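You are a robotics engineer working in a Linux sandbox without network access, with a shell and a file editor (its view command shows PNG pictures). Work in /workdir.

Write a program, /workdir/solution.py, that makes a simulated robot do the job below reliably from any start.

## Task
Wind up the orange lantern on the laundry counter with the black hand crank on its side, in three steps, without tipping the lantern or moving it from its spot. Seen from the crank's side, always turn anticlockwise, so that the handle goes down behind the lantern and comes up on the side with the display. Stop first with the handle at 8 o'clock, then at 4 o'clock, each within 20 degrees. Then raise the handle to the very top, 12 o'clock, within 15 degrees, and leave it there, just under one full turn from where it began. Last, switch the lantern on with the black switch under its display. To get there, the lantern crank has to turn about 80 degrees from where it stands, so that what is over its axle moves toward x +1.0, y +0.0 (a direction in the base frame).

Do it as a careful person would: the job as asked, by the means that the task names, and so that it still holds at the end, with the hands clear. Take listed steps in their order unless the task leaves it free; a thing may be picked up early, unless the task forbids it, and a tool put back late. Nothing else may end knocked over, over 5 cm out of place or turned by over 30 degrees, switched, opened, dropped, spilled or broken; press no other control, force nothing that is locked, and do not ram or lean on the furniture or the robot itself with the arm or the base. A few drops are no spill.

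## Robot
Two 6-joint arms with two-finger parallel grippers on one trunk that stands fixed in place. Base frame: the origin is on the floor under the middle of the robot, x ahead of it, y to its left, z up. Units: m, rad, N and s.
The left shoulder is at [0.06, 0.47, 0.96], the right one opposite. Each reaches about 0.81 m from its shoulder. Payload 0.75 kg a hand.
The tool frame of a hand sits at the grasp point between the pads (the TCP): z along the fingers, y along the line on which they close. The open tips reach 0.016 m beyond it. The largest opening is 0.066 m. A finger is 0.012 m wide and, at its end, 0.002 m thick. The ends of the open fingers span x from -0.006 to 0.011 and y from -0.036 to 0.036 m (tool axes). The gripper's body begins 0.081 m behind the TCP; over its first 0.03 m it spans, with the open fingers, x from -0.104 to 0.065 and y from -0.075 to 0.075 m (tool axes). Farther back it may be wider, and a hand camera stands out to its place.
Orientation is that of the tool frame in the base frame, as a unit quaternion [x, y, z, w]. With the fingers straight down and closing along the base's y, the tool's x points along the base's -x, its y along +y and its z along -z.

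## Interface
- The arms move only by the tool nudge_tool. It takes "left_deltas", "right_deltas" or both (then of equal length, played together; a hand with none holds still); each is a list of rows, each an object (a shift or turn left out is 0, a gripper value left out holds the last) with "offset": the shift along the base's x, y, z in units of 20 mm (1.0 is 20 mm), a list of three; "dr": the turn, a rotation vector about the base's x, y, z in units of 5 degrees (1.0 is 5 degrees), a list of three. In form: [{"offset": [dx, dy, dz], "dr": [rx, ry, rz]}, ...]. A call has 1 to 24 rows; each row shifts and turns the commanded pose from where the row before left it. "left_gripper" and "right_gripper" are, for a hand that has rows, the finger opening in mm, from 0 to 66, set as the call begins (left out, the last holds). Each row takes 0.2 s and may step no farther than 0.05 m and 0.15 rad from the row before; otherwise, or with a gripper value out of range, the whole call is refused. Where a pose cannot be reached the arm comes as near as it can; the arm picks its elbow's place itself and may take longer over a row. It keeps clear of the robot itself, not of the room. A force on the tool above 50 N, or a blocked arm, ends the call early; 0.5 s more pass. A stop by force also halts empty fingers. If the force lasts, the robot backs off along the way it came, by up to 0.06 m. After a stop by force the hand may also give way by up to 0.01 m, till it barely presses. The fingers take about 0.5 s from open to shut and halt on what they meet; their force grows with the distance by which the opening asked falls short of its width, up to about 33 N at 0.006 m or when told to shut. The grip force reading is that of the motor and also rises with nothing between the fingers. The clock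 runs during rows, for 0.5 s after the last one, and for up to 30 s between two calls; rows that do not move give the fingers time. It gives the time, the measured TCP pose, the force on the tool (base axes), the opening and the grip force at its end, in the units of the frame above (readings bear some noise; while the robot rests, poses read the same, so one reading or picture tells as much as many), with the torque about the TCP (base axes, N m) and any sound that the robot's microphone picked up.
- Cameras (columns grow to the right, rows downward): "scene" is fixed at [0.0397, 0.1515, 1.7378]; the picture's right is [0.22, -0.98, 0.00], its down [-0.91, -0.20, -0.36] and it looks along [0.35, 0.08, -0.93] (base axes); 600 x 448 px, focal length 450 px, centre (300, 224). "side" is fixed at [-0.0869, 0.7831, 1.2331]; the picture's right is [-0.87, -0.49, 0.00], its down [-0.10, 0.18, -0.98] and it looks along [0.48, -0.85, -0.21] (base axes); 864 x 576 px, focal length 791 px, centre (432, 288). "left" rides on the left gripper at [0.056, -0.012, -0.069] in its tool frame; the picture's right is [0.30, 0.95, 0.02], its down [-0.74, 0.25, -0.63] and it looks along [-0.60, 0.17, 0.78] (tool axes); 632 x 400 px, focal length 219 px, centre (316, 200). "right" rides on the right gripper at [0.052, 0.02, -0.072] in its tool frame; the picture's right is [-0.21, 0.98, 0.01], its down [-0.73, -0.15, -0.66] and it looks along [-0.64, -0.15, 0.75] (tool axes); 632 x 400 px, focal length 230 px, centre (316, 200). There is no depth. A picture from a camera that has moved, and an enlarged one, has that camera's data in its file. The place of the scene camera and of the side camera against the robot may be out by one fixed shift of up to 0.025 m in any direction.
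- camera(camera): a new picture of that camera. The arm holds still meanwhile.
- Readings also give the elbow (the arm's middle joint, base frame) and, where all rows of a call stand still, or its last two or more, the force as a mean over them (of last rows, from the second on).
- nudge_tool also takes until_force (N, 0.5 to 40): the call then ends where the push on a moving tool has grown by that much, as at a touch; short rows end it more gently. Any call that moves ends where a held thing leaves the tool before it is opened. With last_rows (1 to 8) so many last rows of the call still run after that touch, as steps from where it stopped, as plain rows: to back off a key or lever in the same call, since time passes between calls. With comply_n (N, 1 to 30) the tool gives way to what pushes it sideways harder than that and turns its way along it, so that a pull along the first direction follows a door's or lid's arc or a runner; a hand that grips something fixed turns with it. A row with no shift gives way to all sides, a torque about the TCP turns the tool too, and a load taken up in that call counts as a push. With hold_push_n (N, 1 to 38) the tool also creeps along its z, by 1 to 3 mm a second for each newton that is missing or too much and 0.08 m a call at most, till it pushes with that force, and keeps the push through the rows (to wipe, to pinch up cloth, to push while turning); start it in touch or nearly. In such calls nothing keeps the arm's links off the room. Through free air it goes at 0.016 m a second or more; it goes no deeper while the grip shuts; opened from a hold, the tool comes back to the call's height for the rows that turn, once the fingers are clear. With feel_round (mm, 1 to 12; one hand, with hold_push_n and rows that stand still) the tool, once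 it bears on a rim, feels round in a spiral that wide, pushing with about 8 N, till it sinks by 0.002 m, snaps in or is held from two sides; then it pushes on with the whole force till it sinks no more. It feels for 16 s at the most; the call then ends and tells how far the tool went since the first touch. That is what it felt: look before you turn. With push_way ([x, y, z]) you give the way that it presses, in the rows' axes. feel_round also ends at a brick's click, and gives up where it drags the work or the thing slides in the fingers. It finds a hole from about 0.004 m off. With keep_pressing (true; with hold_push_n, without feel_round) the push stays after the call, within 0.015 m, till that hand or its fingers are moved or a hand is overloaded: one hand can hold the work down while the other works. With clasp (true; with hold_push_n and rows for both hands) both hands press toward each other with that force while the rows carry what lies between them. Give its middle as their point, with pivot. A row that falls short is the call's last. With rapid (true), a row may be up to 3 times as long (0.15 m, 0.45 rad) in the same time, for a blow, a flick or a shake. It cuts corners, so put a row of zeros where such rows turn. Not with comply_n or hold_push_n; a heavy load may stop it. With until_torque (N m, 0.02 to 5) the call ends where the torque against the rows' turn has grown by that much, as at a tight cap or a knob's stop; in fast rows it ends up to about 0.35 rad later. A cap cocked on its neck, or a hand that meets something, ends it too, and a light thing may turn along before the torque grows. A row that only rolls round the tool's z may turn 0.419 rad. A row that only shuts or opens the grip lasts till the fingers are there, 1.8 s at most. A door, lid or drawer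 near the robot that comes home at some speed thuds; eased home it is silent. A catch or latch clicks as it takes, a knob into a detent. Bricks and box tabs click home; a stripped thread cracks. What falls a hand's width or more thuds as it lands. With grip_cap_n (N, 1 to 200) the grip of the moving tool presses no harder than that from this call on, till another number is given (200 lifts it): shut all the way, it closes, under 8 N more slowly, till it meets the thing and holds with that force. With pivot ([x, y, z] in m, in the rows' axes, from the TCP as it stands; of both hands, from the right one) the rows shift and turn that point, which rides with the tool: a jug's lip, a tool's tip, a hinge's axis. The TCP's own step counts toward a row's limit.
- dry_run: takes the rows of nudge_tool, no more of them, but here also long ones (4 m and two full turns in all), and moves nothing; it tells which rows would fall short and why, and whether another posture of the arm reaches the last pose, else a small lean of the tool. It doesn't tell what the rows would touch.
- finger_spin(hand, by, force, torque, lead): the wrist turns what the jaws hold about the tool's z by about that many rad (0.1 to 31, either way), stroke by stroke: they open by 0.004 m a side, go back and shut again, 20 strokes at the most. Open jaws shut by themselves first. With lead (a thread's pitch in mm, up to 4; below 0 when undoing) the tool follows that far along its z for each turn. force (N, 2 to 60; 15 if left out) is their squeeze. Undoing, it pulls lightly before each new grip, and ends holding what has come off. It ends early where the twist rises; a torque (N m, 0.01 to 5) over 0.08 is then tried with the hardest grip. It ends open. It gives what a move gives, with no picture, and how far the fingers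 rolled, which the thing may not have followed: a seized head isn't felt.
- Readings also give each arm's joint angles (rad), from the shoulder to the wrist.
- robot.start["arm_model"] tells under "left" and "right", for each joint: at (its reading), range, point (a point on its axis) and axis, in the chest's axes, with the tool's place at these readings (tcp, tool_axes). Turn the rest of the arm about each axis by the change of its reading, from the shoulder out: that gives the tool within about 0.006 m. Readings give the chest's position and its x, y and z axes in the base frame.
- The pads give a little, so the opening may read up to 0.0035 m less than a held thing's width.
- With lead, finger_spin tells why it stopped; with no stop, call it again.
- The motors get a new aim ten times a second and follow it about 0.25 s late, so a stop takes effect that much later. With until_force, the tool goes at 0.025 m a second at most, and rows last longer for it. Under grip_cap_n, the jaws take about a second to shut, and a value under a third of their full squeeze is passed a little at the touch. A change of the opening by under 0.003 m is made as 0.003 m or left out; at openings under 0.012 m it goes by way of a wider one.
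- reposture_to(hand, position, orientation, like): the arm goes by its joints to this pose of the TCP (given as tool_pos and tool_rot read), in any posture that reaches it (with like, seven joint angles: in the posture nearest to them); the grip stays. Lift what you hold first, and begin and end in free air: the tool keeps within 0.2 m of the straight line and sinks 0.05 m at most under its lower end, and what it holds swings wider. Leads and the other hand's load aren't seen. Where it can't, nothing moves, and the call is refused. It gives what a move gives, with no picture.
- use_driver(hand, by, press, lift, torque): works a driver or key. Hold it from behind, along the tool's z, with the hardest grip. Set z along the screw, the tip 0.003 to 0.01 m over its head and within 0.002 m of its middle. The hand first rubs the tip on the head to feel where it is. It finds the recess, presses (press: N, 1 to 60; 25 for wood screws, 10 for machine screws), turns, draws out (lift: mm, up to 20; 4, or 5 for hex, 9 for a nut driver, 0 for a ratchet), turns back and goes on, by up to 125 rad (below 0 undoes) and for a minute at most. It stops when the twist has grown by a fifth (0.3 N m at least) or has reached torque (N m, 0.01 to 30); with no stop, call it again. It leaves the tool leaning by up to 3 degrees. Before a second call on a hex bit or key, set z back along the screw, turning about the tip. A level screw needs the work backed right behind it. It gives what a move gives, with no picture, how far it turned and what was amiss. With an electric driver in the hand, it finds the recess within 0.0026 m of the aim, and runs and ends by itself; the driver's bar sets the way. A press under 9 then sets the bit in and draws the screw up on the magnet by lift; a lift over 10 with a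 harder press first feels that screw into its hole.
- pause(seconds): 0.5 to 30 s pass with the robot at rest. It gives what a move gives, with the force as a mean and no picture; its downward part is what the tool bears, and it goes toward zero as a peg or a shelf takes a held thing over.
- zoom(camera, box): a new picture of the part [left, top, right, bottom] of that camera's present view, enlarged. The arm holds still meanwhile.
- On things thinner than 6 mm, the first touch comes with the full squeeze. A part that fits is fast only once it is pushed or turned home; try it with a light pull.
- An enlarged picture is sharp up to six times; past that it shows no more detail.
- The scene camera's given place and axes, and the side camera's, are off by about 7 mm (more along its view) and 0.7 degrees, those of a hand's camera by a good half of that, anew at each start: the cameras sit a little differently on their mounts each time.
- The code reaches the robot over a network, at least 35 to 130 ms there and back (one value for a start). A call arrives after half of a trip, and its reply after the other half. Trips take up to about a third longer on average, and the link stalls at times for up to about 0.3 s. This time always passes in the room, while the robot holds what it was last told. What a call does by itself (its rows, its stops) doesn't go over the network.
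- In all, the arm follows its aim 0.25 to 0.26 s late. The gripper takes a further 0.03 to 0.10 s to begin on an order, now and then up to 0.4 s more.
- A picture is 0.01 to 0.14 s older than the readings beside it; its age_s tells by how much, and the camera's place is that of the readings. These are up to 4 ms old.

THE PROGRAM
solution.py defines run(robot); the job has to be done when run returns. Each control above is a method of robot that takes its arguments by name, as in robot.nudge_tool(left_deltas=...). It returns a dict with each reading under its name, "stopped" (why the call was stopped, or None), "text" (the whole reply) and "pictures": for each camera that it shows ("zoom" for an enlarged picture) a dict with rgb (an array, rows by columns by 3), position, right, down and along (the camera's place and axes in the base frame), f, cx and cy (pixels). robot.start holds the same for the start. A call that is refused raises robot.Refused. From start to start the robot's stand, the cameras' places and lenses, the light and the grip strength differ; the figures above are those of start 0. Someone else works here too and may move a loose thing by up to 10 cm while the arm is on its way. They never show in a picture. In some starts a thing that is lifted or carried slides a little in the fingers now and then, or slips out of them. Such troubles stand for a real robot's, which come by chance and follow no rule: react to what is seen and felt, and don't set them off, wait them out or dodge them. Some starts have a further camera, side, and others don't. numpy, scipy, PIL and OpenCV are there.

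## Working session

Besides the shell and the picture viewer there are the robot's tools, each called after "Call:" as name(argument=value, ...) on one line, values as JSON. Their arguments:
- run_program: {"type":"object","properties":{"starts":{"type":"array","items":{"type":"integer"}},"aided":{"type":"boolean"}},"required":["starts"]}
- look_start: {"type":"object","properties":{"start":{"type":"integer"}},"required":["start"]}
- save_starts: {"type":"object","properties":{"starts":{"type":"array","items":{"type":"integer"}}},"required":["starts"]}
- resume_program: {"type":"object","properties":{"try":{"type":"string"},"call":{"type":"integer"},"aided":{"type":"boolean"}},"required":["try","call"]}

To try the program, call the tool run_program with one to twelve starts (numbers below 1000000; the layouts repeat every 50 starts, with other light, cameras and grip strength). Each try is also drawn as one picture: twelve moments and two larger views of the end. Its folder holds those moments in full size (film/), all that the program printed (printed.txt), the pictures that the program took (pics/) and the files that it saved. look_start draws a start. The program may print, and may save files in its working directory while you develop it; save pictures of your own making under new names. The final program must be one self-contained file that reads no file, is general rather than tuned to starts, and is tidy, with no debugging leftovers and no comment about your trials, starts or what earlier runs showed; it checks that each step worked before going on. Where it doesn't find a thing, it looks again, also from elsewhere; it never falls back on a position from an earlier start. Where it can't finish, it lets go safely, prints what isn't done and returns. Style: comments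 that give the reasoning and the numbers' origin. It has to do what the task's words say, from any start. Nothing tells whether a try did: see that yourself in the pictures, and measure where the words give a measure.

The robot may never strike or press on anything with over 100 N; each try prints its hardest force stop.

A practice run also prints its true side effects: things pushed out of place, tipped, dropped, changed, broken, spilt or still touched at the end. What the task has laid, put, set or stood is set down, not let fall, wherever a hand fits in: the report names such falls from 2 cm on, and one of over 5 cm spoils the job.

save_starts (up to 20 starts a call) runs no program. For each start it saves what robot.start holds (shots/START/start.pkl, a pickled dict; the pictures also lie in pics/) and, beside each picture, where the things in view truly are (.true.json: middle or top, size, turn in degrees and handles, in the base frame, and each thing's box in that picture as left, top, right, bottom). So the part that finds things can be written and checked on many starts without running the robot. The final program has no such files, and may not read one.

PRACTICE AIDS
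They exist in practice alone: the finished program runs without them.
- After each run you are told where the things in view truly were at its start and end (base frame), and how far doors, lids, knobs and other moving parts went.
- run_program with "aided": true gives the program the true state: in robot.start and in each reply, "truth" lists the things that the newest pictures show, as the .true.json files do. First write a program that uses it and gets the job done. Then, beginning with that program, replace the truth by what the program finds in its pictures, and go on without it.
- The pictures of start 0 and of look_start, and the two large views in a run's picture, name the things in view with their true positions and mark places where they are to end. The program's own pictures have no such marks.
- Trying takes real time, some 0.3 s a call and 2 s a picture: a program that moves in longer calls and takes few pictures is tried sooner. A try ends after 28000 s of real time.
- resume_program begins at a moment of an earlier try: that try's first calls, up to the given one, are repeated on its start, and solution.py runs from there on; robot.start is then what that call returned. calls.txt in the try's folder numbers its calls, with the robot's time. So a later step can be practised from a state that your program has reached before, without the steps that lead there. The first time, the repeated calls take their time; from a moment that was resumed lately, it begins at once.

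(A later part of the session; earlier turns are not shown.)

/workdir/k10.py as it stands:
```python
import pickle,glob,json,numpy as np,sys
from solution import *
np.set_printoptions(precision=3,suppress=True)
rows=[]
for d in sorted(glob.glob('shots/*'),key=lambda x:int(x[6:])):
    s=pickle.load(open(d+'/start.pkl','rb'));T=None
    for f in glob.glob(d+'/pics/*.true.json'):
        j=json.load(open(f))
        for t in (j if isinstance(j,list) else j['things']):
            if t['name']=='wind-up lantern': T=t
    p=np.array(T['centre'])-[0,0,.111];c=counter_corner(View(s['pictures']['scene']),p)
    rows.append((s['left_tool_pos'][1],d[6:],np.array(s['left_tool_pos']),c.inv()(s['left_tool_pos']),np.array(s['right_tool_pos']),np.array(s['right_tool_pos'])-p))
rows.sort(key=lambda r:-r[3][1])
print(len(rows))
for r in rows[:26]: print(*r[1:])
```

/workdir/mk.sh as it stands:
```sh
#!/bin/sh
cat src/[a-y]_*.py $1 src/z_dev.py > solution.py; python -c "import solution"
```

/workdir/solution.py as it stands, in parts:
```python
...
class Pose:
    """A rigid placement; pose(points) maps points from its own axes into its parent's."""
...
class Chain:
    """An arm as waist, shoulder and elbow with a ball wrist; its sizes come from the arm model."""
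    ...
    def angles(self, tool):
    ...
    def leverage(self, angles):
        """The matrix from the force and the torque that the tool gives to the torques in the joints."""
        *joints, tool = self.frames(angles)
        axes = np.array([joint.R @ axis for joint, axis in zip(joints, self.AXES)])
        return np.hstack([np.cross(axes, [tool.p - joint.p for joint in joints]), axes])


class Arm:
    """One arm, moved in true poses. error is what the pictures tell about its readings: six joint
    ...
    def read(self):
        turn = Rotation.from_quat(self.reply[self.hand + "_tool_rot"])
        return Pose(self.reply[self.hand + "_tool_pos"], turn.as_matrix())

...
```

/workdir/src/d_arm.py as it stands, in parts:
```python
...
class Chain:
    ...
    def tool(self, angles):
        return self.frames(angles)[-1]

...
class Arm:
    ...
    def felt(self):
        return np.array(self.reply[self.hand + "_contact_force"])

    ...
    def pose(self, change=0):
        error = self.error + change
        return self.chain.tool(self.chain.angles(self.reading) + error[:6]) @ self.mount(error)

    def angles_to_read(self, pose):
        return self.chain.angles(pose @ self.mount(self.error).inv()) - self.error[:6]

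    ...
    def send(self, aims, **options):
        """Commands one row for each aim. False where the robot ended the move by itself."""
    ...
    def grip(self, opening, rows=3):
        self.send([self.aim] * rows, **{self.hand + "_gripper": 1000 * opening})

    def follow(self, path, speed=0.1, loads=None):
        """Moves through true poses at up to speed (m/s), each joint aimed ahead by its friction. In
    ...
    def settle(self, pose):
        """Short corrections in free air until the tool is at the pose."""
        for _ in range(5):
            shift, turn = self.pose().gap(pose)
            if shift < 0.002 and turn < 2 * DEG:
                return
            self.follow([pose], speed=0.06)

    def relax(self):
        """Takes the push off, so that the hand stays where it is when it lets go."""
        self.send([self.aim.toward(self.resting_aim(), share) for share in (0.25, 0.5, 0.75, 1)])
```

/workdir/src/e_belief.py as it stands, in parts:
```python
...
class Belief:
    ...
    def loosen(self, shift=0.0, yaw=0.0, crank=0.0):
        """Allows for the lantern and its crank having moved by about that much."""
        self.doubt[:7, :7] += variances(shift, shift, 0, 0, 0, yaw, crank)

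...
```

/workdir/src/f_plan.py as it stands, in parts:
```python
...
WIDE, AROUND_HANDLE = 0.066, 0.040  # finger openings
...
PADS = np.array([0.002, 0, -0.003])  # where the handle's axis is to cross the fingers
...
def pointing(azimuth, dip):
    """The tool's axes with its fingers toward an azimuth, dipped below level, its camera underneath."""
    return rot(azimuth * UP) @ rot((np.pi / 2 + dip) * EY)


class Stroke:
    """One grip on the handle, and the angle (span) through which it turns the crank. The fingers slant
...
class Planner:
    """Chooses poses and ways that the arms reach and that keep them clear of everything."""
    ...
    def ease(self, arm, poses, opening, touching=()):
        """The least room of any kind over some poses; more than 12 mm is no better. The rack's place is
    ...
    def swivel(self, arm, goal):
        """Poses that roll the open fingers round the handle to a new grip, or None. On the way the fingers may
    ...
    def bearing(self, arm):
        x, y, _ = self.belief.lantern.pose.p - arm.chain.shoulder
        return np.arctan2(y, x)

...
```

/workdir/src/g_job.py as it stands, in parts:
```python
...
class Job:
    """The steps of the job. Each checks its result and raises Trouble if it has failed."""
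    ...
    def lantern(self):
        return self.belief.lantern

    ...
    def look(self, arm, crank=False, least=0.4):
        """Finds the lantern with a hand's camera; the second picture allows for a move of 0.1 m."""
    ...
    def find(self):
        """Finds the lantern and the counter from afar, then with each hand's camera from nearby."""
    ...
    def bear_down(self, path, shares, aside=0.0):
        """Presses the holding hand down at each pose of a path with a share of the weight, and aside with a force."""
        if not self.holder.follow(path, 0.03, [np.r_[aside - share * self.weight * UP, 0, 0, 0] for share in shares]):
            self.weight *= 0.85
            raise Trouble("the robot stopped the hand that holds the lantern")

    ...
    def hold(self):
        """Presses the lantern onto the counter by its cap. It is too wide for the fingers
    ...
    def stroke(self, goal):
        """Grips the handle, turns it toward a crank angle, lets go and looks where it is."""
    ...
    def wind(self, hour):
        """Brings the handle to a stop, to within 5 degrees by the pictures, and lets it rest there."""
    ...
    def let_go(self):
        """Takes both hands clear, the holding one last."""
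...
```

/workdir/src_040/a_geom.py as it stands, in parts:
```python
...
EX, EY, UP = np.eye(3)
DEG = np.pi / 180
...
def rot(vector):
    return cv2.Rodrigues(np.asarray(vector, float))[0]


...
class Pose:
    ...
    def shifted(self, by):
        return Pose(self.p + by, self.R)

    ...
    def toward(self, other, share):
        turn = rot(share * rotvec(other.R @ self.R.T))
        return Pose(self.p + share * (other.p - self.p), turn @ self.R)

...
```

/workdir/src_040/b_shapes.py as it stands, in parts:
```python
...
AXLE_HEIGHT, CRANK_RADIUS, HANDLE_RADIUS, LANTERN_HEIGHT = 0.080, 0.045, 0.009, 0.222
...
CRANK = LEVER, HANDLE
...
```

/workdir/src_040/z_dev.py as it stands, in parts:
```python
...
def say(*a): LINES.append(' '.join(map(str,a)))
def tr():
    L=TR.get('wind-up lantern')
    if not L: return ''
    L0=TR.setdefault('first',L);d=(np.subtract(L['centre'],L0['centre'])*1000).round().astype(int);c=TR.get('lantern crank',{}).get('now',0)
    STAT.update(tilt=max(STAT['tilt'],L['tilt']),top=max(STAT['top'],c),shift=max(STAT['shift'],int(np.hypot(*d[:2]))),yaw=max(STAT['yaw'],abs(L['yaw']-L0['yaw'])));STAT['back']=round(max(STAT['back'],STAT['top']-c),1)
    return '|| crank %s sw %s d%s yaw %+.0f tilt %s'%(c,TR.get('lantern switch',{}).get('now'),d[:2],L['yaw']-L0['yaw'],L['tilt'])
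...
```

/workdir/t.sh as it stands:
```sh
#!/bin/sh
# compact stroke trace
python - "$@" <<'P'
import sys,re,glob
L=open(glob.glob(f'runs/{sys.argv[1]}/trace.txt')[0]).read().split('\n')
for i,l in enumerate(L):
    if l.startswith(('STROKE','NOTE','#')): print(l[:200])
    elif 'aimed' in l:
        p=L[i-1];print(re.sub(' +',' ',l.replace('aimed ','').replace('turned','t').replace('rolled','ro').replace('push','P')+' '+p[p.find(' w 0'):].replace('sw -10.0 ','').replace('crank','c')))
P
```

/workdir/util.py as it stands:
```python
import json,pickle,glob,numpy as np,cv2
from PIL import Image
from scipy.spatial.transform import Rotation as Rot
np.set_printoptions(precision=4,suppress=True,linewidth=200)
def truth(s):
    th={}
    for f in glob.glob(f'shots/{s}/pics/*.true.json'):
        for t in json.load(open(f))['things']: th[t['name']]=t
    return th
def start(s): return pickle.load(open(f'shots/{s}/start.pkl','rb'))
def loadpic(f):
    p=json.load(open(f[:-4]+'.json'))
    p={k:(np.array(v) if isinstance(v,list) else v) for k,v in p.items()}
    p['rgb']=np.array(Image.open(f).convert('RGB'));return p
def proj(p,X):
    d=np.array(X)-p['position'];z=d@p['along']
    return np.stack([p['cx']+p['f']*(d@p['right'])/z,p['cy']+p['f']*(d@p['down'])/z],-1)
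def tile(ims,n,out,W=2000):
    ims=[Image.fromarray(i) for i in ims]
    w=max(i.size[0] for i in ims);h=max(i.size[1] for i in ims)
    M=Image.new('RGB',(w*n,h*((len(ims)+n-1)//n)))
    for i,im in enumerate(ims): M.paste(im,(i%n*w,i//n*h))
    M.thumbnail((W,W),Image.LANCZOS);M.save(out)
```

```bash
cd /workdir && python k10.py | head -8; grep -n "STROKE" runs/043_start102/trace.txt | head -8; awk '/STROKE 34\/50/{f=1} /TROUBLE/{if(f)exit} f' runs/043_start102/trace.txt | grep -v "aimed" | sed 's/sw -10.0 //; s/  */ /g' | cut -c1-170
```

```text
70
1372 [0.316 0.728 1.105] [-0.084  0.578  0.217] [ 0.28  -0.076  1.074] [-0.202 -0.084  0.186]
1072 [0.246 0.658 1.119] [-0.135  0.504  0.231] [ 0.276 -0.089  1.073] [-0.206 -0.097  0.185]
15 [0.38  0.457 1.107] [0.09  0.22  0.225] [ 0.395 -0.471  1.035] [ 0.004 -0.586  0.153]
0 [0.322 0.415 1.179] [0.065 0.165 0.295] [ 0.29  -0.017  1.069] [-0.151 -0.169  0.185]
2973 [0.305 0.397 1.112] [-0.015  0.151  0.239] [ 0.29  -0.015  1.059] [-0.15  -0.164  0.186]
1974 [0.29  0.393 1.112] [-0.007  0.148  0.238] [ 0.291 -0.002  1.059] [-0.126 -0.157  0.185]
26 [0.362 0.303 1.06 ] [0.057 0.136 0.188] [ 0.286 -0.045  1.059] [-0.156 -0.125  0.187]
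23:STROKE 38/110:80 e10 False
45:STROKE 38/102:73 e10 True
74:STROKE 42/54:8 e12 True
87:STROKE 34/50:40 e9 True
108:STROKE 38/46:42 e3 True
127:STROKE 34/30:37 e4 True
176:STROKE 38/18:35 e6 False
196:STROKE 34/6:30 e6 True
STROKE 34/50:40 e9 True
101.2 l 5 err [0.1 0. 1. ] [-0.1 -0.1 -0.1] F [ 2 -2 7] w 0.0403 || crank 118.5 d[ 0 -1] yaw +0 tilt 0
 pic 17 q0.73 n298 [ 0.5 -0.7 -0.5] [ 0.4 0.2 -0.2 0. ] crank 118.6 sup 0.63 109 chi 1 || crank 118.5 d[ 0 -1] yaw +0 tilt 0
103.7 l 4 {'left_gripper': 0} err [-0.8 0.3 0.6] [-0.6 -0.4 0.1] F [2 0 5] w 0.0165 || crank 117.4 d[ 0 -1] yaw +0 tilt 0
104.8 l 3 err [0.5 0.1 1. ] [-1.1 -0.1 0.7] F [ 8 -5 0] w 0.0165 || crank 123.9 d[ 0 -1] yaw +0 tilt 0
106.0 l 3 err [1.3 1.4 1.6] [-1.3 0.1 1.3] F [ 8 -4 1] w 0.0162 || crank 128.7 d[ 0 -1] yaw +0 tilt 0
107.1 l 3 err [ 0.4 0.5 -0.4] [-1. 0.4 1. ] F [10 -4 0] w 0.0162 || crank 136.5 d[ 0 -1] yaw +0 tilt 0
108.4 l 3 err [-0.3 0.3 -0.8] [-0.9 0.7 1. ] F [15 -7 0] w 0.0162 || crank 144.8 d[ 0 -1] yaw +0 tilt 0
109.7 l 3 err [-0.7 -0.2 -0.9] [-0.6 0.8 0.9] F [12 -5 0] w 0.0162 || crank 153.5 d[ 0 -1] yaw +0 tilt 0
110.8 l 3 err [-1.5 -0.8 -0.8] [-0.8 1.2 1.1] F [ 8 -5 -1] w 0.0157 || crank 155.0 d[-1 -2] yaw +2 tilt 0
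112.2 l 4 err [-1.5 -0.8 -1. ] [-0.8 1.2 0.8] F [-2 0 0] w 0.0157 || crank 155.0 d[-1 -2] yaw +2 tilt 0
113.5 l 3 {'left_gripper': 40.0} err [-1.1 0.6 -1.7] [-0.6 1.3 1.1] F [-1 0 -4] w 0.0395 || crank 155.0 d[-1 -2] yaw +2 tilt 0
 pic 18 q0.75 n340 [-0.8 -0.8 -0.1] [ 0.1 -0. 2.2 -6.1] crank 155.2 sup 0.69 100 chi 1 || crank 155.0 d[-1 -2] yaw +2 tilt 0
# sweep q0.75 crank 155.2 sup 0.69 100 || crank 155.0 d[-1 -2] yaw +2 tilt 0
# seat [1.8 1.4 0.5] || crank 155.0 d[-1 -2] yaw +2 tilt 0
STROKE 38/46:42 e3 True
120.0 l 12 err [-0.1 -0.2 0.6] [ 0. 0.1 -0.1] F [-4 10 4] w 0.0395 || crank 155.0 d[-1 -2] yaw +2 tilt 0
 pic 19 q0.69 n257 [-0.1 -0.3 0.4] [ 0.2 0. -0.1 0.1] crank 155.4 sup 0.62 109 chi 0 || crank 155.0 d[-1 -2] yaw +2 tilt 0
122.5 l 4 {'left_gripper': 0} err [ 0.1 -0.9 -0.4] [0.1 0.1 0.1] F [-4 10 3] w 0.0162 || crank 154.6 d[-1 -2] yaw +2 tilt 0
123.8 l 4 err [-0.4 -2.1 1.1] [-1.4 0.3 0.7] F [ 9 -8 -6] w 0.0157 || crank 155.0 d[-1 -6] yaw +6 tilt 0
125.0 l 3 err [1.3 0.6 1.1] [-1.5 0.4 1.6] F [11 -9 -8] w 0.0151 || crank 155.5 d[-2 -8] yaw +8 tilt 0
126.2 l 3 err [ 1.8 0.8 -0.6] [-1.3 0.5 1.7] F [ 14 -11 -10] w 0.0151 || crank 159.7 d[-3 -9] yaw +9 tilt 0
127.3 l 3 err [ 2.9 2.2 -3. ] [-1.1 1.1 2.2] F [ 12 -5 -12] w 0.0146 || crank 161.4 d[-3 -9] yaw +9 tilt 0
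128.5 l 3 err [-0.1 -0.7 -5.3] [-0.9 1.7 1.6] F [ 14 -11 -11] w 0.0143 || crank 164.7 d[ -6 -11] yaw +9 tilt 0
129.8 l 4 err [-0.5 -0.4 -5.3] [-1.3 1.9 2.2] F [ 2 -1 -1] w 0.014 || crank 164.8 d[ -6 -11] yaw +9 tilt 0
131.2 l 3 {'left_gripper': 40.0} err [-0.5 -0.4 -5.5] [-0.8 1.7 1.7] F [-3 3 -2] w 0.04 || crank 164.8 d[ -6 -11] yaw +9 tilt 0
 pic 20 q0.73 n277 [-5. -9.2 -0.3] [ 0.2 0. 7.1 -23.8] crank 165.6 sup 0.67 109 chi 22 || crank 164.8 d[ -6 -11] yaw +9 tilt 0
# sweep q0.72 crank 165.8 sup 0.65 110 || crank 164.8 d[ -6 -11] yaw +9 tilt 0
# seat [6.4 9.1 0.5] || crank 164.8 d[ -6 -11] yaw +9 tilt 0
STROKE 34/30:37 e4 True
136.4 l 8 err [ 0.4 -0.1 -0.9] [ 0.2 -0.1 0.4] F [-4 12 4] w 0.04 || crank 164.8 d[ -6 -11] yaw +9 tilt 0
 pic 21 q0.67 n275 [-0.2 -0.4 0.6] [ 0. 0.1 0.3 -0.3] crank 165.5 sup 0.61 110 chi 1 || crank 164.8 d[ -6 -11] yaw +9 tilt 0
138.5 l 3 err [ 0. -1.1 0.4] [-0.1 0.2 -0.2] F [ 2 -4 -8] w 0.04 || crank 164.8 d[ -6 -11] yaw +9 tilt 0
140.2 l 4 {'left_gripper': 0} err [ 0.1 -1.1 0.4] [-0.4 0.1 -0.1] F [ 2 -4 -2] w 0.0165 || crank 164.9 d[ -6 -11] yaw +9 tilt 0
141.6 l 4 err [-0.8 -3.4 1.1] [-1.3 0.2 0.5] F [ 8 -8 0] w 0.0168 || crank 167.9 d[ -6 -14] yaw +13 tilt 0
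142.8 l 3 err [ 1.1 -1.6 0.5] [-1.1 0.4 1.3] F [ 8 -10 -6] w 0.0168 || crank 169.2 d[ -7 -17] yaw +16 tilt 0
143.9 l 3 err [ 3. 1.6 -1.6] [-1.5 1. 1.9] F [ 10 -10 -7] w 0.0168 || crank 169.4 d[ -7 -19] yaw +17 tilt 0
145.1 l 3 err [ 3.6 2.2 -3.8] [-1.1 1.3 2. ] F [ 11 -10 -10] w 0.0165 || crank 169.5 d[ -7 -20] yaw +18 tilt 0
146.2 l 3 err [ 3.4 1.8 -5.4] [-1.1 1.7 2.4] F [ 11 -11 -14] w 0.016 || crank 170.1 d[ -7 -20] yaw +18 tilt 0
147.6 l 4 err [ 3. 2.3 -6.3] [-1.5 2.2 3. ] F [ 1 -2 0] w 0.0157 || crank 170.1 d[ -8 -20] yaw +18 tilt 0
148.9 l 3 {'left_gripper': 40.0} err [ 3. 2.4 -6.3] [-1.1 1.8 2.7] F [ 2 -2 -3] w 0.0398 || crank 170.1 d[ -8 -20] yaw +18 tilt 0
 pic 22 q0.77 n295 [ -1.9 -10. -0.7] [ 0.1 -0.1 8.4 -24.8] crank 171.3 sup 0.71 101 chi 26 || crank 170.1 d[ -8 -20] yaw +18 tilt 0
# sweep q0.77 crank 171.3 sup 0.71 101 || crank 170.1 d[ -8 -20] yaw +18 tilt 0
# seat [ 8.1 17.6 0.5] || crank 170.1 d[ -8 -20] yaw +18 tilt 0
```

```bash
cd /workdir && cat > g1.py <<'P'
from util import *
from solution import *
import sys
np.set_printoptions(precision=2,suppress=True,linewidth=200)
run=sys.argv[1];t0,t1=map(float,sys.argv[2:4])
log=pickle.load(open(f'runs/{run}/log.pkl','rb'))
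s=start(0)
class R: start=s
arms={h:Arm(R,h) for h in('left','right')}
T=[e for e in log if 'pic' in e][0]['truth']['wind-up lantern'];print(T)
for e in log:
    if 'hand' in e and t0<=e['o']['time_s']<=t1:
        h=e['hand'];a=arms[h];a.reply=e['o'];r=a.read();q=a.chain.angles(r);qa=a.chain.angles(Pose(*e['cmd']))
        tq=-a.chain.leverage(q)@np.r_[a.felt,e['o'][h+'_ft_torque']]
        print('%.1f'%e['o']['time_s'],h[0],'q',q,'K dq',(qa-q)*Chain.STIFFNESS,'tq',tq,'way',e['way'],'Fr',np.round(e['o']['right_contact_force']))
P
python g1.py 043_start102 103 147
```

```text
{'name': 'wind-up lantern', 'centre': [0.447, 0.104, 0.986], 'size': [0.112, 0.112, 0.222], 'yaw': -37.0, 'tilt': 0, 'foot_top_z': [0.875, 1.097]}
103.7 l q [-0.99  0.43  2.03  1.99  0.86 -1.49] K dq [ 0.69 -0.9  -1.19  0.12  0.43 -0.03] tq [-0.22  2.13  1.83 -0.62 -0.43 -0.12] way [1 1 1 1 1 0] Fr [-3. -3. 32.]
104.8 l q [-0.97  0.41  2.04  2.    0.76 -1.61] K dq [-1.63 -4.82  1.07 -0.18 -3.13 -0.11] tq [-1.08  0.44  2.89 -0.79 -0.83 -0.19] way [1 0 1 1 0 0] Fr [-3. -6. 33.]
106.0 l q [-0.94  0.38  2.04  2.01  0.65 -1.74] K dq [-2.06 -4.34  1.7   0.73 -3.52 -0.12] tq [-1.26  0.82  3.08 -0.47 -1.03  0.04] way [1 0 1 1 0 0] Fr [-3. -5. 31.]
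107.1 l q [-0.9   0.36  2.05  2.08  0.52 -1.9 ] K dq [-2.45 -4.72  1.62  0.76 -3.26 -0.16] tq [-2.08  0.74  3.25 -0.29 -1.45  0.04] way [1 0 1 1 0 0] Fr [-4. -5. 33.]
108.4 l q [-0.86  0.34  2.06  2.23  0.41 -2.15] K dq [-2.69 -4.71  1.28  1.05 -2.9  -0.18] tq [-2.58  0.72  5.09 -0.32 -1.83  0.  ] way [1 0 1 1 0 0] Fr [-4. -5. 32.]
109.7 l q [-0.82  0.34  2.07  2.49  0.32 -2.51] K dq [-2.51 -5.24  0.83  2.72 -2.03 -0.42] tq [-2.19  1.18  4.56 -0.21 -2.08 -0.12] way [1 0 1 1 0 0] Fr [ -8. -12.  29.]
110.8 l q [-0.8   0.34  2.07  2.67  0.29 -2.75] K dq [-2.16 -5.55  0.59  3.38 -0.97 -0.4 ] tq [-0.91  0.52  3.13  0.05 -1.34  0.1 ] way [1 0 1 1 0 0] Fr [ -6. -12.  29.]
112.2 l q [-0.8   0.34  2.07  2.69  0.29 -2.76] K dq [-0.29 -4.2  -3.2  -1.42  0.22  0.13] tq [ 0.35  0.24 -0.16 -0.05 -0.2  -0.03] way [1 0 1 1 0 0] Fr [ -6. -10.  28.]
113.5 l q [-0.8   0.34  2.07  2.67  0.29 -2.74] K dq [-0.47 -4.1  -3.12  0.55  0.65 -0.14] tq [ 0.48 -1.62 -1.44  0.09  0.59  0.07] way [1 0 1 1 0 0] Fr [ -6. -11.  27.]
120.0 l q [-1.07  0.5   1.94  1.76  0.88 -1.41] K dq [-0.36 -0.34 -4.91 -0.07  0.9  -0.03] tq [-2.01  1.04 -2.32  0.85 -1.05 -0.05] way [0 1 0 0 1 1] Fr [ -7. -11.  29.]
122.5 l q [-1.08  0.5   1.94  1.75  0.89 -1.4 ] K dq [-0.13 -0.81 -3.73  0.44  0.75 -0.11] tq [-1.9   0.79 -2.62  0.93 -1.17 -0.04] way [0 1 0 0 1 1] Fr [ -7. -10.  27.]
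123.8 l q [-1.06  0.47  1.94  1.72  0.78 -1.49] K dq [-2.33 -6.83  1.06  0.7  -2.08 -0.14] tq [-0.49 -2.2   1.67 -0.61  0.47 -0.09] way [1 0 1 0 0 0] Fr [ -7. -10.  28.]
125.0 l q [-1.03  0.43  1.95  1.7   0.66 -1.59] K dq [-2.75 -7.61  0.53  1.11 -2.75 -0.09] tq [-1.36 -2.64  2.   -0.5  -0.    0.01] way [1 0 1 0 0 0] Fr [ -5. -10.  30.]
126.2 l q [-0.99  0.4   1.97  1.73  0.52 -1.71] K dq [-3.07 -8.99 -0.33  1.31 -2.97 -0.04] tq [-2.09 -3.64  2.29 -0.19 -0.41  0.21] way [1 0 1 1 0 0] Fr [ -7. -10.  29.]
127.3 l q [-0.94  0.38  1.98  1.79  0.38 -1.88] K dq [-3.99 -9.58 -0.46  2.37 -2.92 -0.12] tq [-2.85 -4.63 -0.12  0.28 -0.86  0.15] way [1 0 1 1 0 0] Fr [-7. -9. 29.]
128.5 l q [-0.89  0.37  2.    2.05  0.24 -2.22] K dq [-3.68 -9.68  0.19  3.53 -2.14 -0.3 ] tq [-1.94 -3.83  2.36  0.24 -1.17  0.31] way [1 0 1 1 0 0] Fr [-7. -9. 31.]
129.8 l q [-0.89  0.36  2.    2.05  0.25 -2.24] K dq [ 0.4  -3.89 -3.74  0.12 -0.35  0.12] tq [-0.52 -0.45  0.22  0.25 -0.09  0.22] way [1 0 1 1 0 0] Fr [-6. -8. 30.]
131.2 l q [-0.89  0.36  2.    2.04  0.25 -2.21] K dq [ 0.29 -3.9  -3.4   0.85 -0.08 -0.15] tq [ 0.11 -1.06 -2.1   0.11  0.34 -0.06] way [1 0 1 1 0 0] Fr [-4. -6. 30.]
136.4 l q [-1.11  0.5   1.91  1.69  0.83 -1.64] K dq [-0.   -1.9  -2.81  0.45 -0.18 -0.05] tq [-2.21  1.42 -2.47  0.98 -1.3   0.05] way [0 1 0 0 1 1] Fr [-5. -7. 32.]
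138.5 l q [-1.11  0.49  1.91  1.68  0.81 -1.63] K dq [-0.35 -7.24 -3.19  0.08  0.19 -0.07] tq [ 0.71 -3.35 -1.02  0.27  1.29 -0.02] way [0 0 0 0 0 1] Fr [-4. -6. 31.]
140.2 l q [-1.11  0.49  1.91  1.69  0.82 -1.64] K dq [-0.29 -7.46 -3.62 -0.25 -0.2   0.04] tq [ 0.52 -0.59  0.8  -0.42  0.3  -0.12] way [0 0 0 0 0 1] Fr [-5. -7. 31.]
141.6 l q [-1.1   0.47  1.92  1.7   0.72 -1.78] K dq [-2.95 -7.91  0.14  0.81 -2.37 -0.11] tq [-1.    0.19  3.08 -0.69 -0.47  0.05] way [1 0 1 1 0 0] Fr [-5. -8. 30.]
142.8 l q [-1.07  0.44  1.93  1.73  0.62 -1.92] K dq [ -2.49 -10.45   0.9    2.35  -2.3   -0.23] tq [-0.5  -2.02  2.19 -0.42  0.03  0.04] way [1 0 1 1 0 0] Fr [-4. -6. 30.]
143.9 l q [-1.04  0.42  1.96  1.84  0.51 -2.15] K dq [ -3.48 -11.26  -1.92   1.73  -1.2   -0.01] tq [-1.03 -2.6   2.12  0.02 -0.18  0.3 ] way [1 0 1 1 0 0] Fr [-3. -3. 33.]
145.1 l q [-0.99  0.4   1.99  2.08  0.41 -2.49] K dq [ -3.95 -12.81  -2.73   2.14  -0.79  -0.07] tq [-1.51 -3.79  1.5   0.33 -0.46  0.33] way [1 0 1 1 0 0] Fr [-1.  0. 34.]
146.2 l q [-0.94  0.4   2.02  2.45  0.37 -2.97] K dq [ -3.83 -14.07  -3.24   3.77  -0.36  -0.17] tq [-1.68 -5.55  0.36  0.64  0.03  0.39] way [1 0 1 1 0 0] Fr [-4. -7. 33.]
```

```bash
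cd /workdir && cat osw.py | head -20; cat > ocap.py <<'P'

VARIANTS=[(18,8,66,0),(12,8,66,0),(12,20,66,0),(18,20,66,0),(18,-5,66,0),(25,8,66,0),(18,8,50,0),(6,25,66,0),(18,8,66,8),(18,8,66,0)]
def run(robot):
    job=Job(robot);job.find();job.hold();W,H=job.worker,job.holder
    W.grip(AROUND_HANDLE)
    while job.lantern.crank<86*DEG: job.stroke(90*DEG)
    for dip,past,op,twist in VARIANTS:
        def seat():
            R=pointing(job.plan.bearing(H),dip*DEG)
            r=np.hypot(op/2000,min(abs(past),8)/1000)
            return Pose(job.lantern.pose((LANTERN_HEIGHT-max(r-0.0205,0)*0.475)*UP)-R@[0.0083+0.2*max(past,0)/1000,0,0.0155-past/1000],R)
        H.relax();H.follow([H.pose().shifted(0.012*UP)],0.04);H.grip(op/1000)
        job.belief.loosen(0.003,2*DEG);job.look(W,least=0.25)
        H.follow([seat().shifted(0.012*UP)],0.04);job.belief.look(H)
        above=seat().shifted(0.01*UP);H.settle(above)
        job.weight=27;job.bear_down([above]+[seat()]*4,(0,0.15,0.4,0.7,1))
        st=max((Stroke(s*DEG,r*DEG) for s in (34,42,50) for r in (10,20,30,40)),key=lambda s:job.plan.ease(W,[s.pose(job.lantern)],AROUND_HANDLE,CRANK)-0.005*s.roll)
        path=job.plan.swivel(W,st.pose(job.lantern))
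        W.follow(path,0.06);job.look(W,least=0.25);W.settle(st.pose(job.lantern));W.grip(0,4)
        x=job.lantern.pose.R[:,0];p0=W.pose();h0=H.pose()
        say('# VAR',dip,past,op,twist,'roll',st.roll/DEG,'seat',(H.pose().p-seat().p)@job.lantern.pose.R*1000,'F',H.felt@job.lantern.pose.R,tr())
        for sg in(-1,1):
            out=[]
            R=rot(sg*twist*DEG*UP)@p0.R;p=Pose(p0(PADS)-R@PADS,R);b=W.pose()
            for P in np.arange(3,18.1,1.5):
                q=W.angles_to_read(p.shifted(b(PADS)-p0(PADS)))
                aim=W.chain.tool(q-W.lag.mean(0)+W.chain.leverage(q)@np.r_[sg*P*x,0,0,0]/Chain.STIFFNESS)
                W.send([W.aim.toward(aim,k/4) for k in(1,2,3,4)])
                d=(W.pose()(PADS)-b(PADS))@x*sg*1000;out.append('%g:%.1f/%.0f'%(P,d,H.felt@x if 0 else np.array(W.reply['right_contact_force'])@x))
                if d>4: break
            say('#    ',sg,' '.join(out),tr()[3:].replace('sw -10.0 ',''))
        W.relax();W.grip(AROUND_HANDLE)
    job.let_go()
P
./mk.sh ocap.py
```

```text
def run(robot):
    job = Job(robot)
    try:
        job.find(); job.hold(); job.bring_in_reach(); job.worker.grip(AROUND_HANDLE); job.switch_on()
    finally: job.let_go()
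```

Call:
run_program(starts=[102], aided=true)

```text
start 102: the program ran to its end; ended at 556 s after 389 calls; force stops 0; side effects: none; picture: runs/046_start102/film.png
truly, at the start (base frame, m): lantern crank middle [0.412, 0.158, 0.981], turned to 40.0 degrees (shut 0.0, open 360.0); lantern switch middle [0.418, 0.064, 0.919], turned to -10.0 degrees (shut -10.0, open 10.0); wind-up lantern middle [0.447, 0.104, 0.986], turned -37.0 degrees; canvas shoe middle [0.469, -0.239, 0.912], turned 3.0 degrees; hand towel middle [0.466, 0.59, 0.936], its own corners [[0.298, 0.548, 0.818], [0.617, 0.595, 0.808], [0.627, 0.612, 0.84], [0.311, 0.596, 0.82]], 12% lying open; shoe dryer button middle [0.575, -0.266, 0.895], slid to -0.0 (shut 0.0, open 0.003); tea towel middle [0.61, 0.521, 1.188], its own corners [[0.467, 0.502, 1.085], [0.741, 0.519, 1.094], [0.746, 0.55, 1.087], [0.476, 0.523, 1.096]], 12% lying open
truly, at the end (base frame, m): lantern crank middle [0.413, 0.153, 0.958], turned to 84.7 degrees (shut 0.0, open 360.0); lantern switch middle [0.41, 0.05, 0.919], turned to -10.0 degrees (shut -10.0, open 10.0); wind-up lantern middle [0.44, 0.089, 0.986], turned -38.0 degrees; canvas shoe middle [0.469, -0.239, 0.912], turned 3.0 degrees
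truly, parts that move: lantern crank turns from 0 (shut) to 360 (open) degrees: 40 at the start, 40 to 90 on the way, 84.7 at the end; lantern switch turns from -10 (shut) to 10 (open) degrees: -10 at the start, -10 to -10 on the way, -10 at the end; shoe dryer button slides from 0 (shut) to 3 (open) mm: -0 at the start, -0 to -0 on the way, -0 at the end; sewing drawer slides from 0 (shut) to 390 (open) mm: 0 at the start, 0 to 0 on the way, 0 at the end
{'tilt': 0, 'back': 5.3, 'top': 90.0, 'shift': 18, 'yaw': 5.0, 't': 555.6} || crank 84.7 sw -10.0 d[ -7 -15] yaw -1 tilt 0 [] []
```

```bash
cd /workdir && grep -A2000 "# VAR" runs/046_start102/trace.txt | grep "^#" | sed 's/sw -10.0 //; s/  */ /g' | cut -c1-230
```

```text
# VAR 18 8 66 0 roll 20.0 seat [-0.4 -0.1 1.4] F [-6.4 0.7 26.3] || crank 90.0 d[ 0 -1] yaw +0 tilt 0
# -1 3:-0.1/-7 4.5:-0.0/-8 6:-0.0/-5 7.5:0.1/-5 9:0.1/-4 10.5:0.4/-5 12:0.8/-5 13.5:0.9/-6 15:1.3/-6 16.5:1.6/-6 18:3.5/-6 crank 90.0 d[ 0 -3] yaw +2 tilt 0
# 1 3:-0.2/-3 4.5:-0.4/-2 6:-0.3/-0 7.5:-0.3/-1 9:-0.1/0 10.5:-0.1/-1 12:0.4/-1 13.5:0.7/0 15:1.9/-0 16.5:2.3/1 18:3.3/2 crank 89.3 d[ 0 -2] yaw +0 tilt 0
# VAR 12 8 66 0 roll 20.0 seat [-1.1 -0.1 0.5] F [-14.2 -1.6 22.9] || crank 89.2 d[-1 -2] yaw -1 tilt 0
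# -1 3:-0.0/-14 4.5:0.1/-16 6:0.0/-15 7.5:0.1/-15 9:0.2/-15 10.5:0.2/-16 12:0.3/-15 13.5:0.3/-16 15:3.6/-8 16.5:4.5/-8 crank 89.1 d[ 0 -5] yaw +2 tilt 0
# 1 3:-0.7/-6 4.5:-0.7/-6 6:-0.7/-6 7.5:-0.7/-4 9:-0.6/-5 10.5:-0.5/-5 12:-0.2/-4 13.5:-0.0/-4 15:1.6/-4 16.5:2.7/-4 18:3.5/-3 crank 88.5 d[ 0 -3] yaw +0 tilt 0
# VAR 12 20 66 0 roll 20.0 seat [ 0.6 0.3 -0.9] F [ 8.2 8.8 29.4] || crank 88.5 d[ 0 -4] yaw +0 tilt 0
# -1 3:-0.0/8 4.5:-0.0/8 6:0.0/7 7.5:-0.0/7 9:0.3/6 10.5:0.8/7 12:1.1/7 13.5:3.9/7 15:6.0/5 crank 88.3 d[ 0 -8] yaw +3 tilt 0
# 1 3:-0.5/8 4.5:-0.5/8 6:-0.4/7 7.5:-0.4/9 9:-0.4/9 10.5:-0.3/10 12:-0.3/9 13.5:-0.3/9 15:-0.1/10 16.5:0.3/9 18:1.1/10 crank 87.8 d[ 0 -8] yaw +2 tilt 0
# VAR 18 20 66 0 roll 10.0 seat [ 1. -0.3 0.5] F [ 9.7 -0.3 32.4] || crank 87.8 d[ 0 -9] yaw +2 tilt 0
# -1 3:0.1/9 4.5:0.2/8 6:0.5/8 7.5:0.7/8 9:0.9/6 10.5:2.2/6 12:4.2/7 crank 87.6 d[ 0 -12] yaw +5 tilt 0
# 1 3:-0.4/9 4.5:-0.4/9 6:-0.4/9 7.5:-0.0/11 9:0.0/10 10.5:0.1/10 12:0.3/12 13.5:0.3/11 15:0.6/10 16.5:2.2/10 18:2.5/11 crank 87.0 d[ 0 -11] yaw +3 tilt 0
# VAR 18 -5 66 0 roll 10.0 seat [-0.5 -0. -1.1] F [-5.2 -0.9 28.4] || crank 87.0 d[ -1 -12] yaw +2 tilt 0
# -1 3:0.2/-6 4.5:0.1/-5 6:0.1/-6 7.5:0.1/-7 9:0.1/-6 10.5:0.3/-6 12:0.2/-6 13.5:0.2/-5 15:0.2/-7 16.5:1.3/-7 18:1.8/-7 crank 86.9 d[ 0 -13] yaw +3 tilt 0
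# 1 3:-0.0/-3 4.5:-0.0/-3 6:-0.0/-3 7.5:0.0/-4 9:0.1/-3 10.5:0.3/-1 12:0.4/-3 13.5:0.7/-1 15:7.0/-3 crank 86.6 d[ 1 -10] yaw -1 tilt 0
# VAR 25 8 66 0 roll 20.0 seat [-1.9 -0.5 2.5] F [15. 2.5 27.3] || crank 86.6 d[ 0 -11] yaw -1 tilt 0
# -1 3:0.0/12 4.5:0.0/13 6:-0.0/12 7.5:-0.0/14 9:0.2/12 10.5:0.9/12 12:1.4/12 13.5:4.2/-9 crank 86.7 d[ 0 -14] yaw +1 tilt 0
# 1 3:-0.5/-5 4.5:-0.5/-6 6:-0.5/-5 7.5:-0.6/-6 9:-0.5/-5 10.5:-0.2/-4 12:-0.1/-4 13.5:1.2/-4 15:2.1/-2 16.5:3.2/-3 18:4.5/-2 crank 86.3 d[ -1 -12] yaw -2 tilt 0
# VAR 18 8 50 0 roll 20.0 seat [0.7 0.5 1.3] F [ 2.1 0.5 30.9] || crank 86.3 d[ -1 -12] yaw -2 tilt 0
# -1 3:-0.1/2 4.5:-0.0/1 6:0.0/1 7.5:0.1/1 9:0.0/1 10.5:0.1/0 12:0.3/-1 13.5:1.8/-0 15:7.4/13 crank 86.3 d[ -1 -16] yaw +2 tilt 0
# 1 3:-0.5/17 4.5:-0.6/18 6:-0.6/18 7.5:-0.7/19 9:-0.6/17 10.5:-0.4/19 12:-0.3/19 13.5:1.2/17 15:1.4/18 16.5:2.0/17 18:2.4/18 crank 86.0 d[ -2 -14] yaw +0 tilt 0
# VAR 6 25 66 0 roll 20.0 seat [-1.2 -1.1 4.4] F [-9.9 -0.5 29.4] || crank 86.0 d[ -3 -15] yaw +0 tilt 0
# -1 3:-0.1/-5 4.5:-0.0/-6 6:-0.0/-7 7.5:-0.0/-7 9:-0.1/-6 10.5:-0.2/-6 12:-0.2/-7 13.5:-0.1/-8 15:-0.1/-8 16.5:-0.1/-8 18:0.4/-9 crank 86.0 d[ -3 -15] yaw +1 tilt 0
# 1 3:-0.3/-3 4.5:-0.3/-4 6:-0.4/-3 7.5:-0.3/-4 9:-0.3/-4 10.5:-0.2/-4 12:-0.1/-1 13.5:2.7/-1 15:4.0/-1 crank 85.6 d[ -3 -13] yaw -1 tilt 0
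# VAR 18 8 66 8 roll 20.0 seat [ 1.5 -0.5 1.3] F [ 6.4 1.4 32.1] || crank 85.5 d[ -3 -13] yaw -2 tilt 0
# -1 3:-1.5/7 4.5:-1.5/7 6:-1.5/6 7.5:-1.4/8 9:-1.6/4 10.5:-1.5/6 12:-1.3/5 13.5:-1.3/5 15:-0.5/6 16.5:-0.1/6 18:0.1/4 crank 85.6 d[ -3 -14] yaw -1 tilt 0
# 1 3:-7.1/4 4.5:-7.0/6 6:-6.6/4 7.5:-5.7/5 9:-4.8/5 10.5:-4.7/5 12:-4.5/5 13.5:-4.5/7 15:-4.2/6 16.5:-4.0/6 18:-3.5/6 crank 85.1 d[ -4 -14] yaw -1 tilt 0
# VAR 18 8 66 0 roll 20.0 seat [-0.7 0.3 1.4] F [-9.9 -2.6 26.7] || crank 85.1 d[ -5 -15] yaw -2 tilt 0
# -1 3:-0.0/-11 4.5:-0.0/-11 6:-0.0/-11 7.5:-0.0/-12 9:-0.0/-12 10.5:0.3/-14 12:0.4/-12 13.5:1.0/-13 15:3.6/-13 16.5:4.9/-12 crank 85.1 d[ -5 -17] yaw +1 tilt 0
# 1 3:-0.3/-7 4.5:-0.3/-7 6:-0.3/-5 7.5:-0.3/-6 9:-0.3/-5 10.5:0.1/-5 12:0.2/-5 13.5:0.4/-6 15:0.7/-3 16.5:1.7/-5 18:3.3/-4 crank 84.7 d[ -6 -15] yaw -1 tilt 0
```

```bash
cd /workdir; python g1.py 043_start102 20 104 | grep " r q" | tail -7; echo; python g1.py 046_start102 60 600 | grep " r q" | awk '{print}' | python -c "
import sys,re
for l in sys.stdin:
    k=[float(x) for x in re.search(r'K dq \[([^\]]*)\]',l).group(1).split()]
    if k[1]>12: print(l[:200],end='')
"; diff src_040/g_job.py src/g_job.py | head -120
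```

```text
20.1 r q [ 1.01  0.53  1.17 -0.15  0.19  0.02] K dq [-0.37 -0.42 -0.04 -2.03 -1.08  0.24] tq [-0.78  3.06  2.02  0.01  0.56  0.03] way [0 1 1 0 0 1] Fr [-2. -0.  5.]
22.8 r q [ 1.01  0.73  0.86 -0.11  0.29 -0.01] K dq [-0.16 -0.75 -6.71 -2.01  0.96  0.21] tq [-0.06 -0.65 -4.85 -0.   -2.54  0.06] way [0 1 0 1 1 0] Fr [-13. -21.  -7.]
24.8 r q [ 1.01  0.73  0.89 -0.14  0.28  0.01] K dq [-0.09 -0.33 -1.74  0.02  0.23 -0.02] tq [-0.56  2.84  2.56  0.02  0.9   0.02] way [0 1 1 0 0 1] Fr [1. 4. 5.]
29.0 r q [ 1.01  0.74  0.91 -0.15  0.24  0.03] K dq [-0.02 17.44 13.34  0.45  6.   -0.18] tq [ 0.42 22.4  17.28 -0.05  7.45 -0.26] way [0 1 1 0 0 1] Fr [ 5.  5. 32.]
56.6 r q [ 1.01  0.74  0.91 -0.15  0.24  0.03] K dq [-0.11 19.49 13.71 -0.1   4.84 -0.01] tq [ 0.76 22.09 14.27  0.08  5.7  -0.15] way [0 1 1 0 0 1] Fr [-3. -8. 29.]
57.4 r q [ 1.01  0.74  0.91 -0.15  0.24  0.04] K dq [-0.21 19.44 13.97  0.54  4.69 -0.09] tq [ 0.08 23.28 14.96  0.05  5.96 -0.18] way [0 1 1 0 0 1] Fr [-5. -8. 30.]
58.2 r q [ 1.01  0.74  0.91 -0.15  0.24  0.04] K dq [-0.15 19.45 13.88  0.48  4.74 -0.07] tq [ 0.49 23.83 15.97  0.09  6.35 -0.16] way [0 1 1 0 0 1] Fr [-2. -5. 32.]

80.2 r q [ 1.01  0.72  0.94 -0.15  0.21  0.03] K dq [ 0.04 18.67  9.66  0.14  6.49 -0.17] tq [-0.71 20.28 13.49  0.    5.75 -0.17] way [0 1 1 0 0 1] Fr [-4. -5. 26.]
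128.6 r q [ 1.01  0.7   1.05 -0.51  0.03  0.39] K dq [ 0.23 18.26  9.66  2.53  5.06 -0.56] tq [-0.24 18.92 11.06 -0.08  4.63 -0.14] way [0 1 1 0 0 1] Fr [ -7. -12.  23.]
176.9 r q [ 1.01  0.75  0.97 -0.31  0.05  0.18] K dq [ 0.03 17.7  11.41  0.15  6.52 -0.08] tq [-5.78 19.71 15.57 -0.09  6.68 -0.11] way [0 1 1 0 0 1] Fr [-2. 12. 29.]
224.8 r q [ 1.    0.76  0.89 -0.15  0.23  0.03] K dq [ 0.12 17.63 11.32  0.66  6.11 -0.25] tq [ 0.14 21.91 17.26 -0.03  7.3  -0.22] way [0 1 1 0 0 1] Fr [ 6.  8. 32.]
268.4 r q [ 1.    0.64  1.07 -0.19  0.18  0.08] K dq [-0.02 17.33 10.97  2.58  5.01 -0.55] tq [ 0.16 20.66 14.21 -0.07  5.92 -0.24] way [0 1 1 0 0 1] Fr [-2. -5. 28.]
360.9 r q [ 1.    0.69  0.99 -0.09  0.2  -0.04] K dq [ 0.9  17.82 14.38 -2.2   6.05  0.29] tq [-0.03 21.88 16.36  0.07  7.04 -0.07] way [1 1 1 0 0 1] Fr [ 1.  2. 31.]
405.1 r q [1.   0.72 1.08 3.04 0.11 3.11] K dq [ 1.74 19.55 12.64  8.27 -6.29 -1.21] tq [ 0.19 21.97 13.77 -0.07 -5.79  0.02] way [1 1 1 0 1 1] Fr [-6. -8. 29.]
454.1 r q [ 1.    0.68  1.01 -0.1   0.17 -0.04] K dq [ 0.93 17.66 13.32 -1.04  7.86  0.31] tq [-0.29 22.1  17.45  0.36  7.6   0.19] way [1 1 1 0 0 1] Fr [ 3.  6. 32.]
503.5 r q [ 1.    0.67  1.03 -0.14  0.18  0.01] K dq [ 0.49 19.05 11.45  1.14  6.52 -0.27] tq [ 0.78 20.56 13.08  0.01  5.48 -0.12] way [1 1 1 0 0 1] Fr [-4. -9. 27.]
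46,48c46,48
<     def approach(self, arm, target, shift=None):
<         """Brings a hand to target(), a pose at the lantern. It stops a shift short of it to look, and
<         plans its way anew if the lantern is farther off than the arm's own error of 25 mm explains."""
---
>     def approach(self, arm, target, shift=None, stride=np.inf):
>         """Brings a hand to target(), a pose at the lantern. It stops to look after each stride and a shift short of
>         the target, and plans anew if the lantern is farther off than the arm's own error of 25 mm explains."""
50,51c50,51
<         for _ in range(3):
<             self.draw_out(arm)
---
>         self.draw_out(arm)
>         for _ in range(10):
55,56c55,57
<                 path = self.plan.route(arm, target() @ Pose(shift))
<             self.move(arm, path, 0.15)
---
>                 path = self.plan.route(arm, target() @ Pose(shift)) or []
>             leg = path[:1 + sum(arm.pose().gap(pose)[0] < stride for pose in path[1:])]
>             self.move(arm, leg, 0.15)
58c59
<             if arm.pose().gap(target() @ Pose(shift))[0] < 0.035:
---
>             if leg == path and arm.pose().gap(target() @ Pose(shift))[0] < 0.035:
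119c120,121
<         self.approach(arm, lambda: self.seat().shifted(0.02 * UP), rot(-self.dip * EY) @ (-0.05 * UP))
---
>         # Until it is held the lantern may be moved by someone, hence the short strides.
>         self.approach(arm, lambda: self.seat().shifted(0.02 * UP), rot(-self.dip * EY) @ (-0.05 * UP), stride=0.05)
```

```bash
cd /workdir && cp -r src src_046 && cat > ov.py <<'P'

SPLAY,PAST,DOWN=-10,8,0
def _pose(self, lantern, turn=0.0):
    sp=SPLAY*DEG*(110*DEG<lantern.crank<232*DEG)
    R = rot((1.05 * turn + min(turn, 4 * DEG) - self.roll) * EY) @ pointing(sp-np.pi / 2, self.slant)
    handle = AXLE_HEIGHT * UP + rot((lantern.crank + turn) * EY) @ [0, 0.076, CRANK_RADIUS]
    return lantern.pose @ Pose(handle - R @ PADS, R)
Stroke.pose=_pose
def _on_cap(self, arm, dip):
    R = pointing(self.bearing(arm), dip)
    return Pose(self.belief.lantern.pose((LANTERN_HEIGHT - 0.006) * UP) - R @ [0.0083+0.2*max(PAST,0)/1000, 0, 0.0155-PAST/1000], R)
Planner.on_cap=_on_cap
def run(robot):
    job=Job(robot);job.find();job.hold()
    job.wind(8);job.wind(4)
P
./mk.sh ov.py; cat > b.sh <<'P'
#!/bin/sh
./t.sh $1 | awk '/# stop/{n++} n==1' | grep -v "# sweep" | sed 's/ tilt 0//; s/ est [0-9.]*//; s/|| //' | cut -c1-150
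P
chmod +x b.sh
```

```text
(no output)
```

Call:
run_program(starts=[102], aided=true)

```text
start 102: the program ran to its end; ended at 154 s after 100 calls; force stops 0; side effects: lantern is still touched; picture: runs/047_start102/film.png
truly, at the start (base frame, m): lantern crank middle [0.412, 0.158, 0.981], turned to 40.0 degrees (shut 0.0, open 360.0); lantern switch middle [0.418, 0.064, 0.919], turned to -10.0 degrees (shut -10.0, open 10.0); wind-up lantern middle [0.447, 0.104, 0.986], turned -37.0 degrees; canvas shoe middle [0.469, -0.239, 0.912], turned 3.0 degrees; hand towel middle [0.466, 0.59, 0.936], its own corners [[0.298, 0.548, 0.818], [0.617, 0.595, 0.808], [0.627, 0.612, 0.84], [0.311, 0.596, 0.82]], 12% lying open; shoe dryer button middle [0.575, -0.266, 0.895], slid to -0.0 (shut 0.0, open 0.003); tea towel middle [0.61, 0.521, 1.188], its own corners [[0.467, 0.502, 1.085], [0.741, 0.519, 1.094], [0.746, 0.55, 1.087], [0.476, 0.523, 1.096]], 12% lying open
truly, at the end (base frame, m): lantern crank middle [0.38, 0.115, 0.938], turned to 240.6 degrees (shut 0.0, open 360.0); lantern switch middle [0.417, 0.063, 0.919], turned to -10.0 degrees (shut -10.0, open 10.0); wind-up lantern middle [0.447, 0.102, 0.986], turned -37.0 degrees; canvas shoe middle [0.469, -0.239, 0.912], turned 3.0 degrees; sewing drawer middle [0.558, -0.117, 0.641], slid to 0.0 (shut 0.0, open 0.39); shoe dryer middle [0.729, -0.138, 0.945], turned -84.0 degrees
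truly, parts that move: lantern crank turns from 0 (shut) to 360 (open) degrees: 40 at the start, 40 to 240.6 on the way, 240.6 at the end; lantern switch turns from -10 (shut) to 10 (open) degrees: -10 at the start, -10 to -10 on the way, -10 at the end; shoe dryer button slides from 0 (shut) to 3 (open) mm: -0 at the start, -0 to -0 on the way, -0 at the end; sewing drawer slides from 0 (shut) to 390 (open) mm: 0 at the start, 0 to 0 on the way, 0 at the end
The handle rests -1 degrees from 8 o'clock.
The handle rests +0 degrees from 4 o'clock.
{'tilt': 0, 'back': 0, 'top': 240.6, 'shift': 2, 'yaw': 1.0, 't': 154.2} || crank 240.6 sw -10.0 d[ 0 -2] yaw +0 tilt 0 [] []
```

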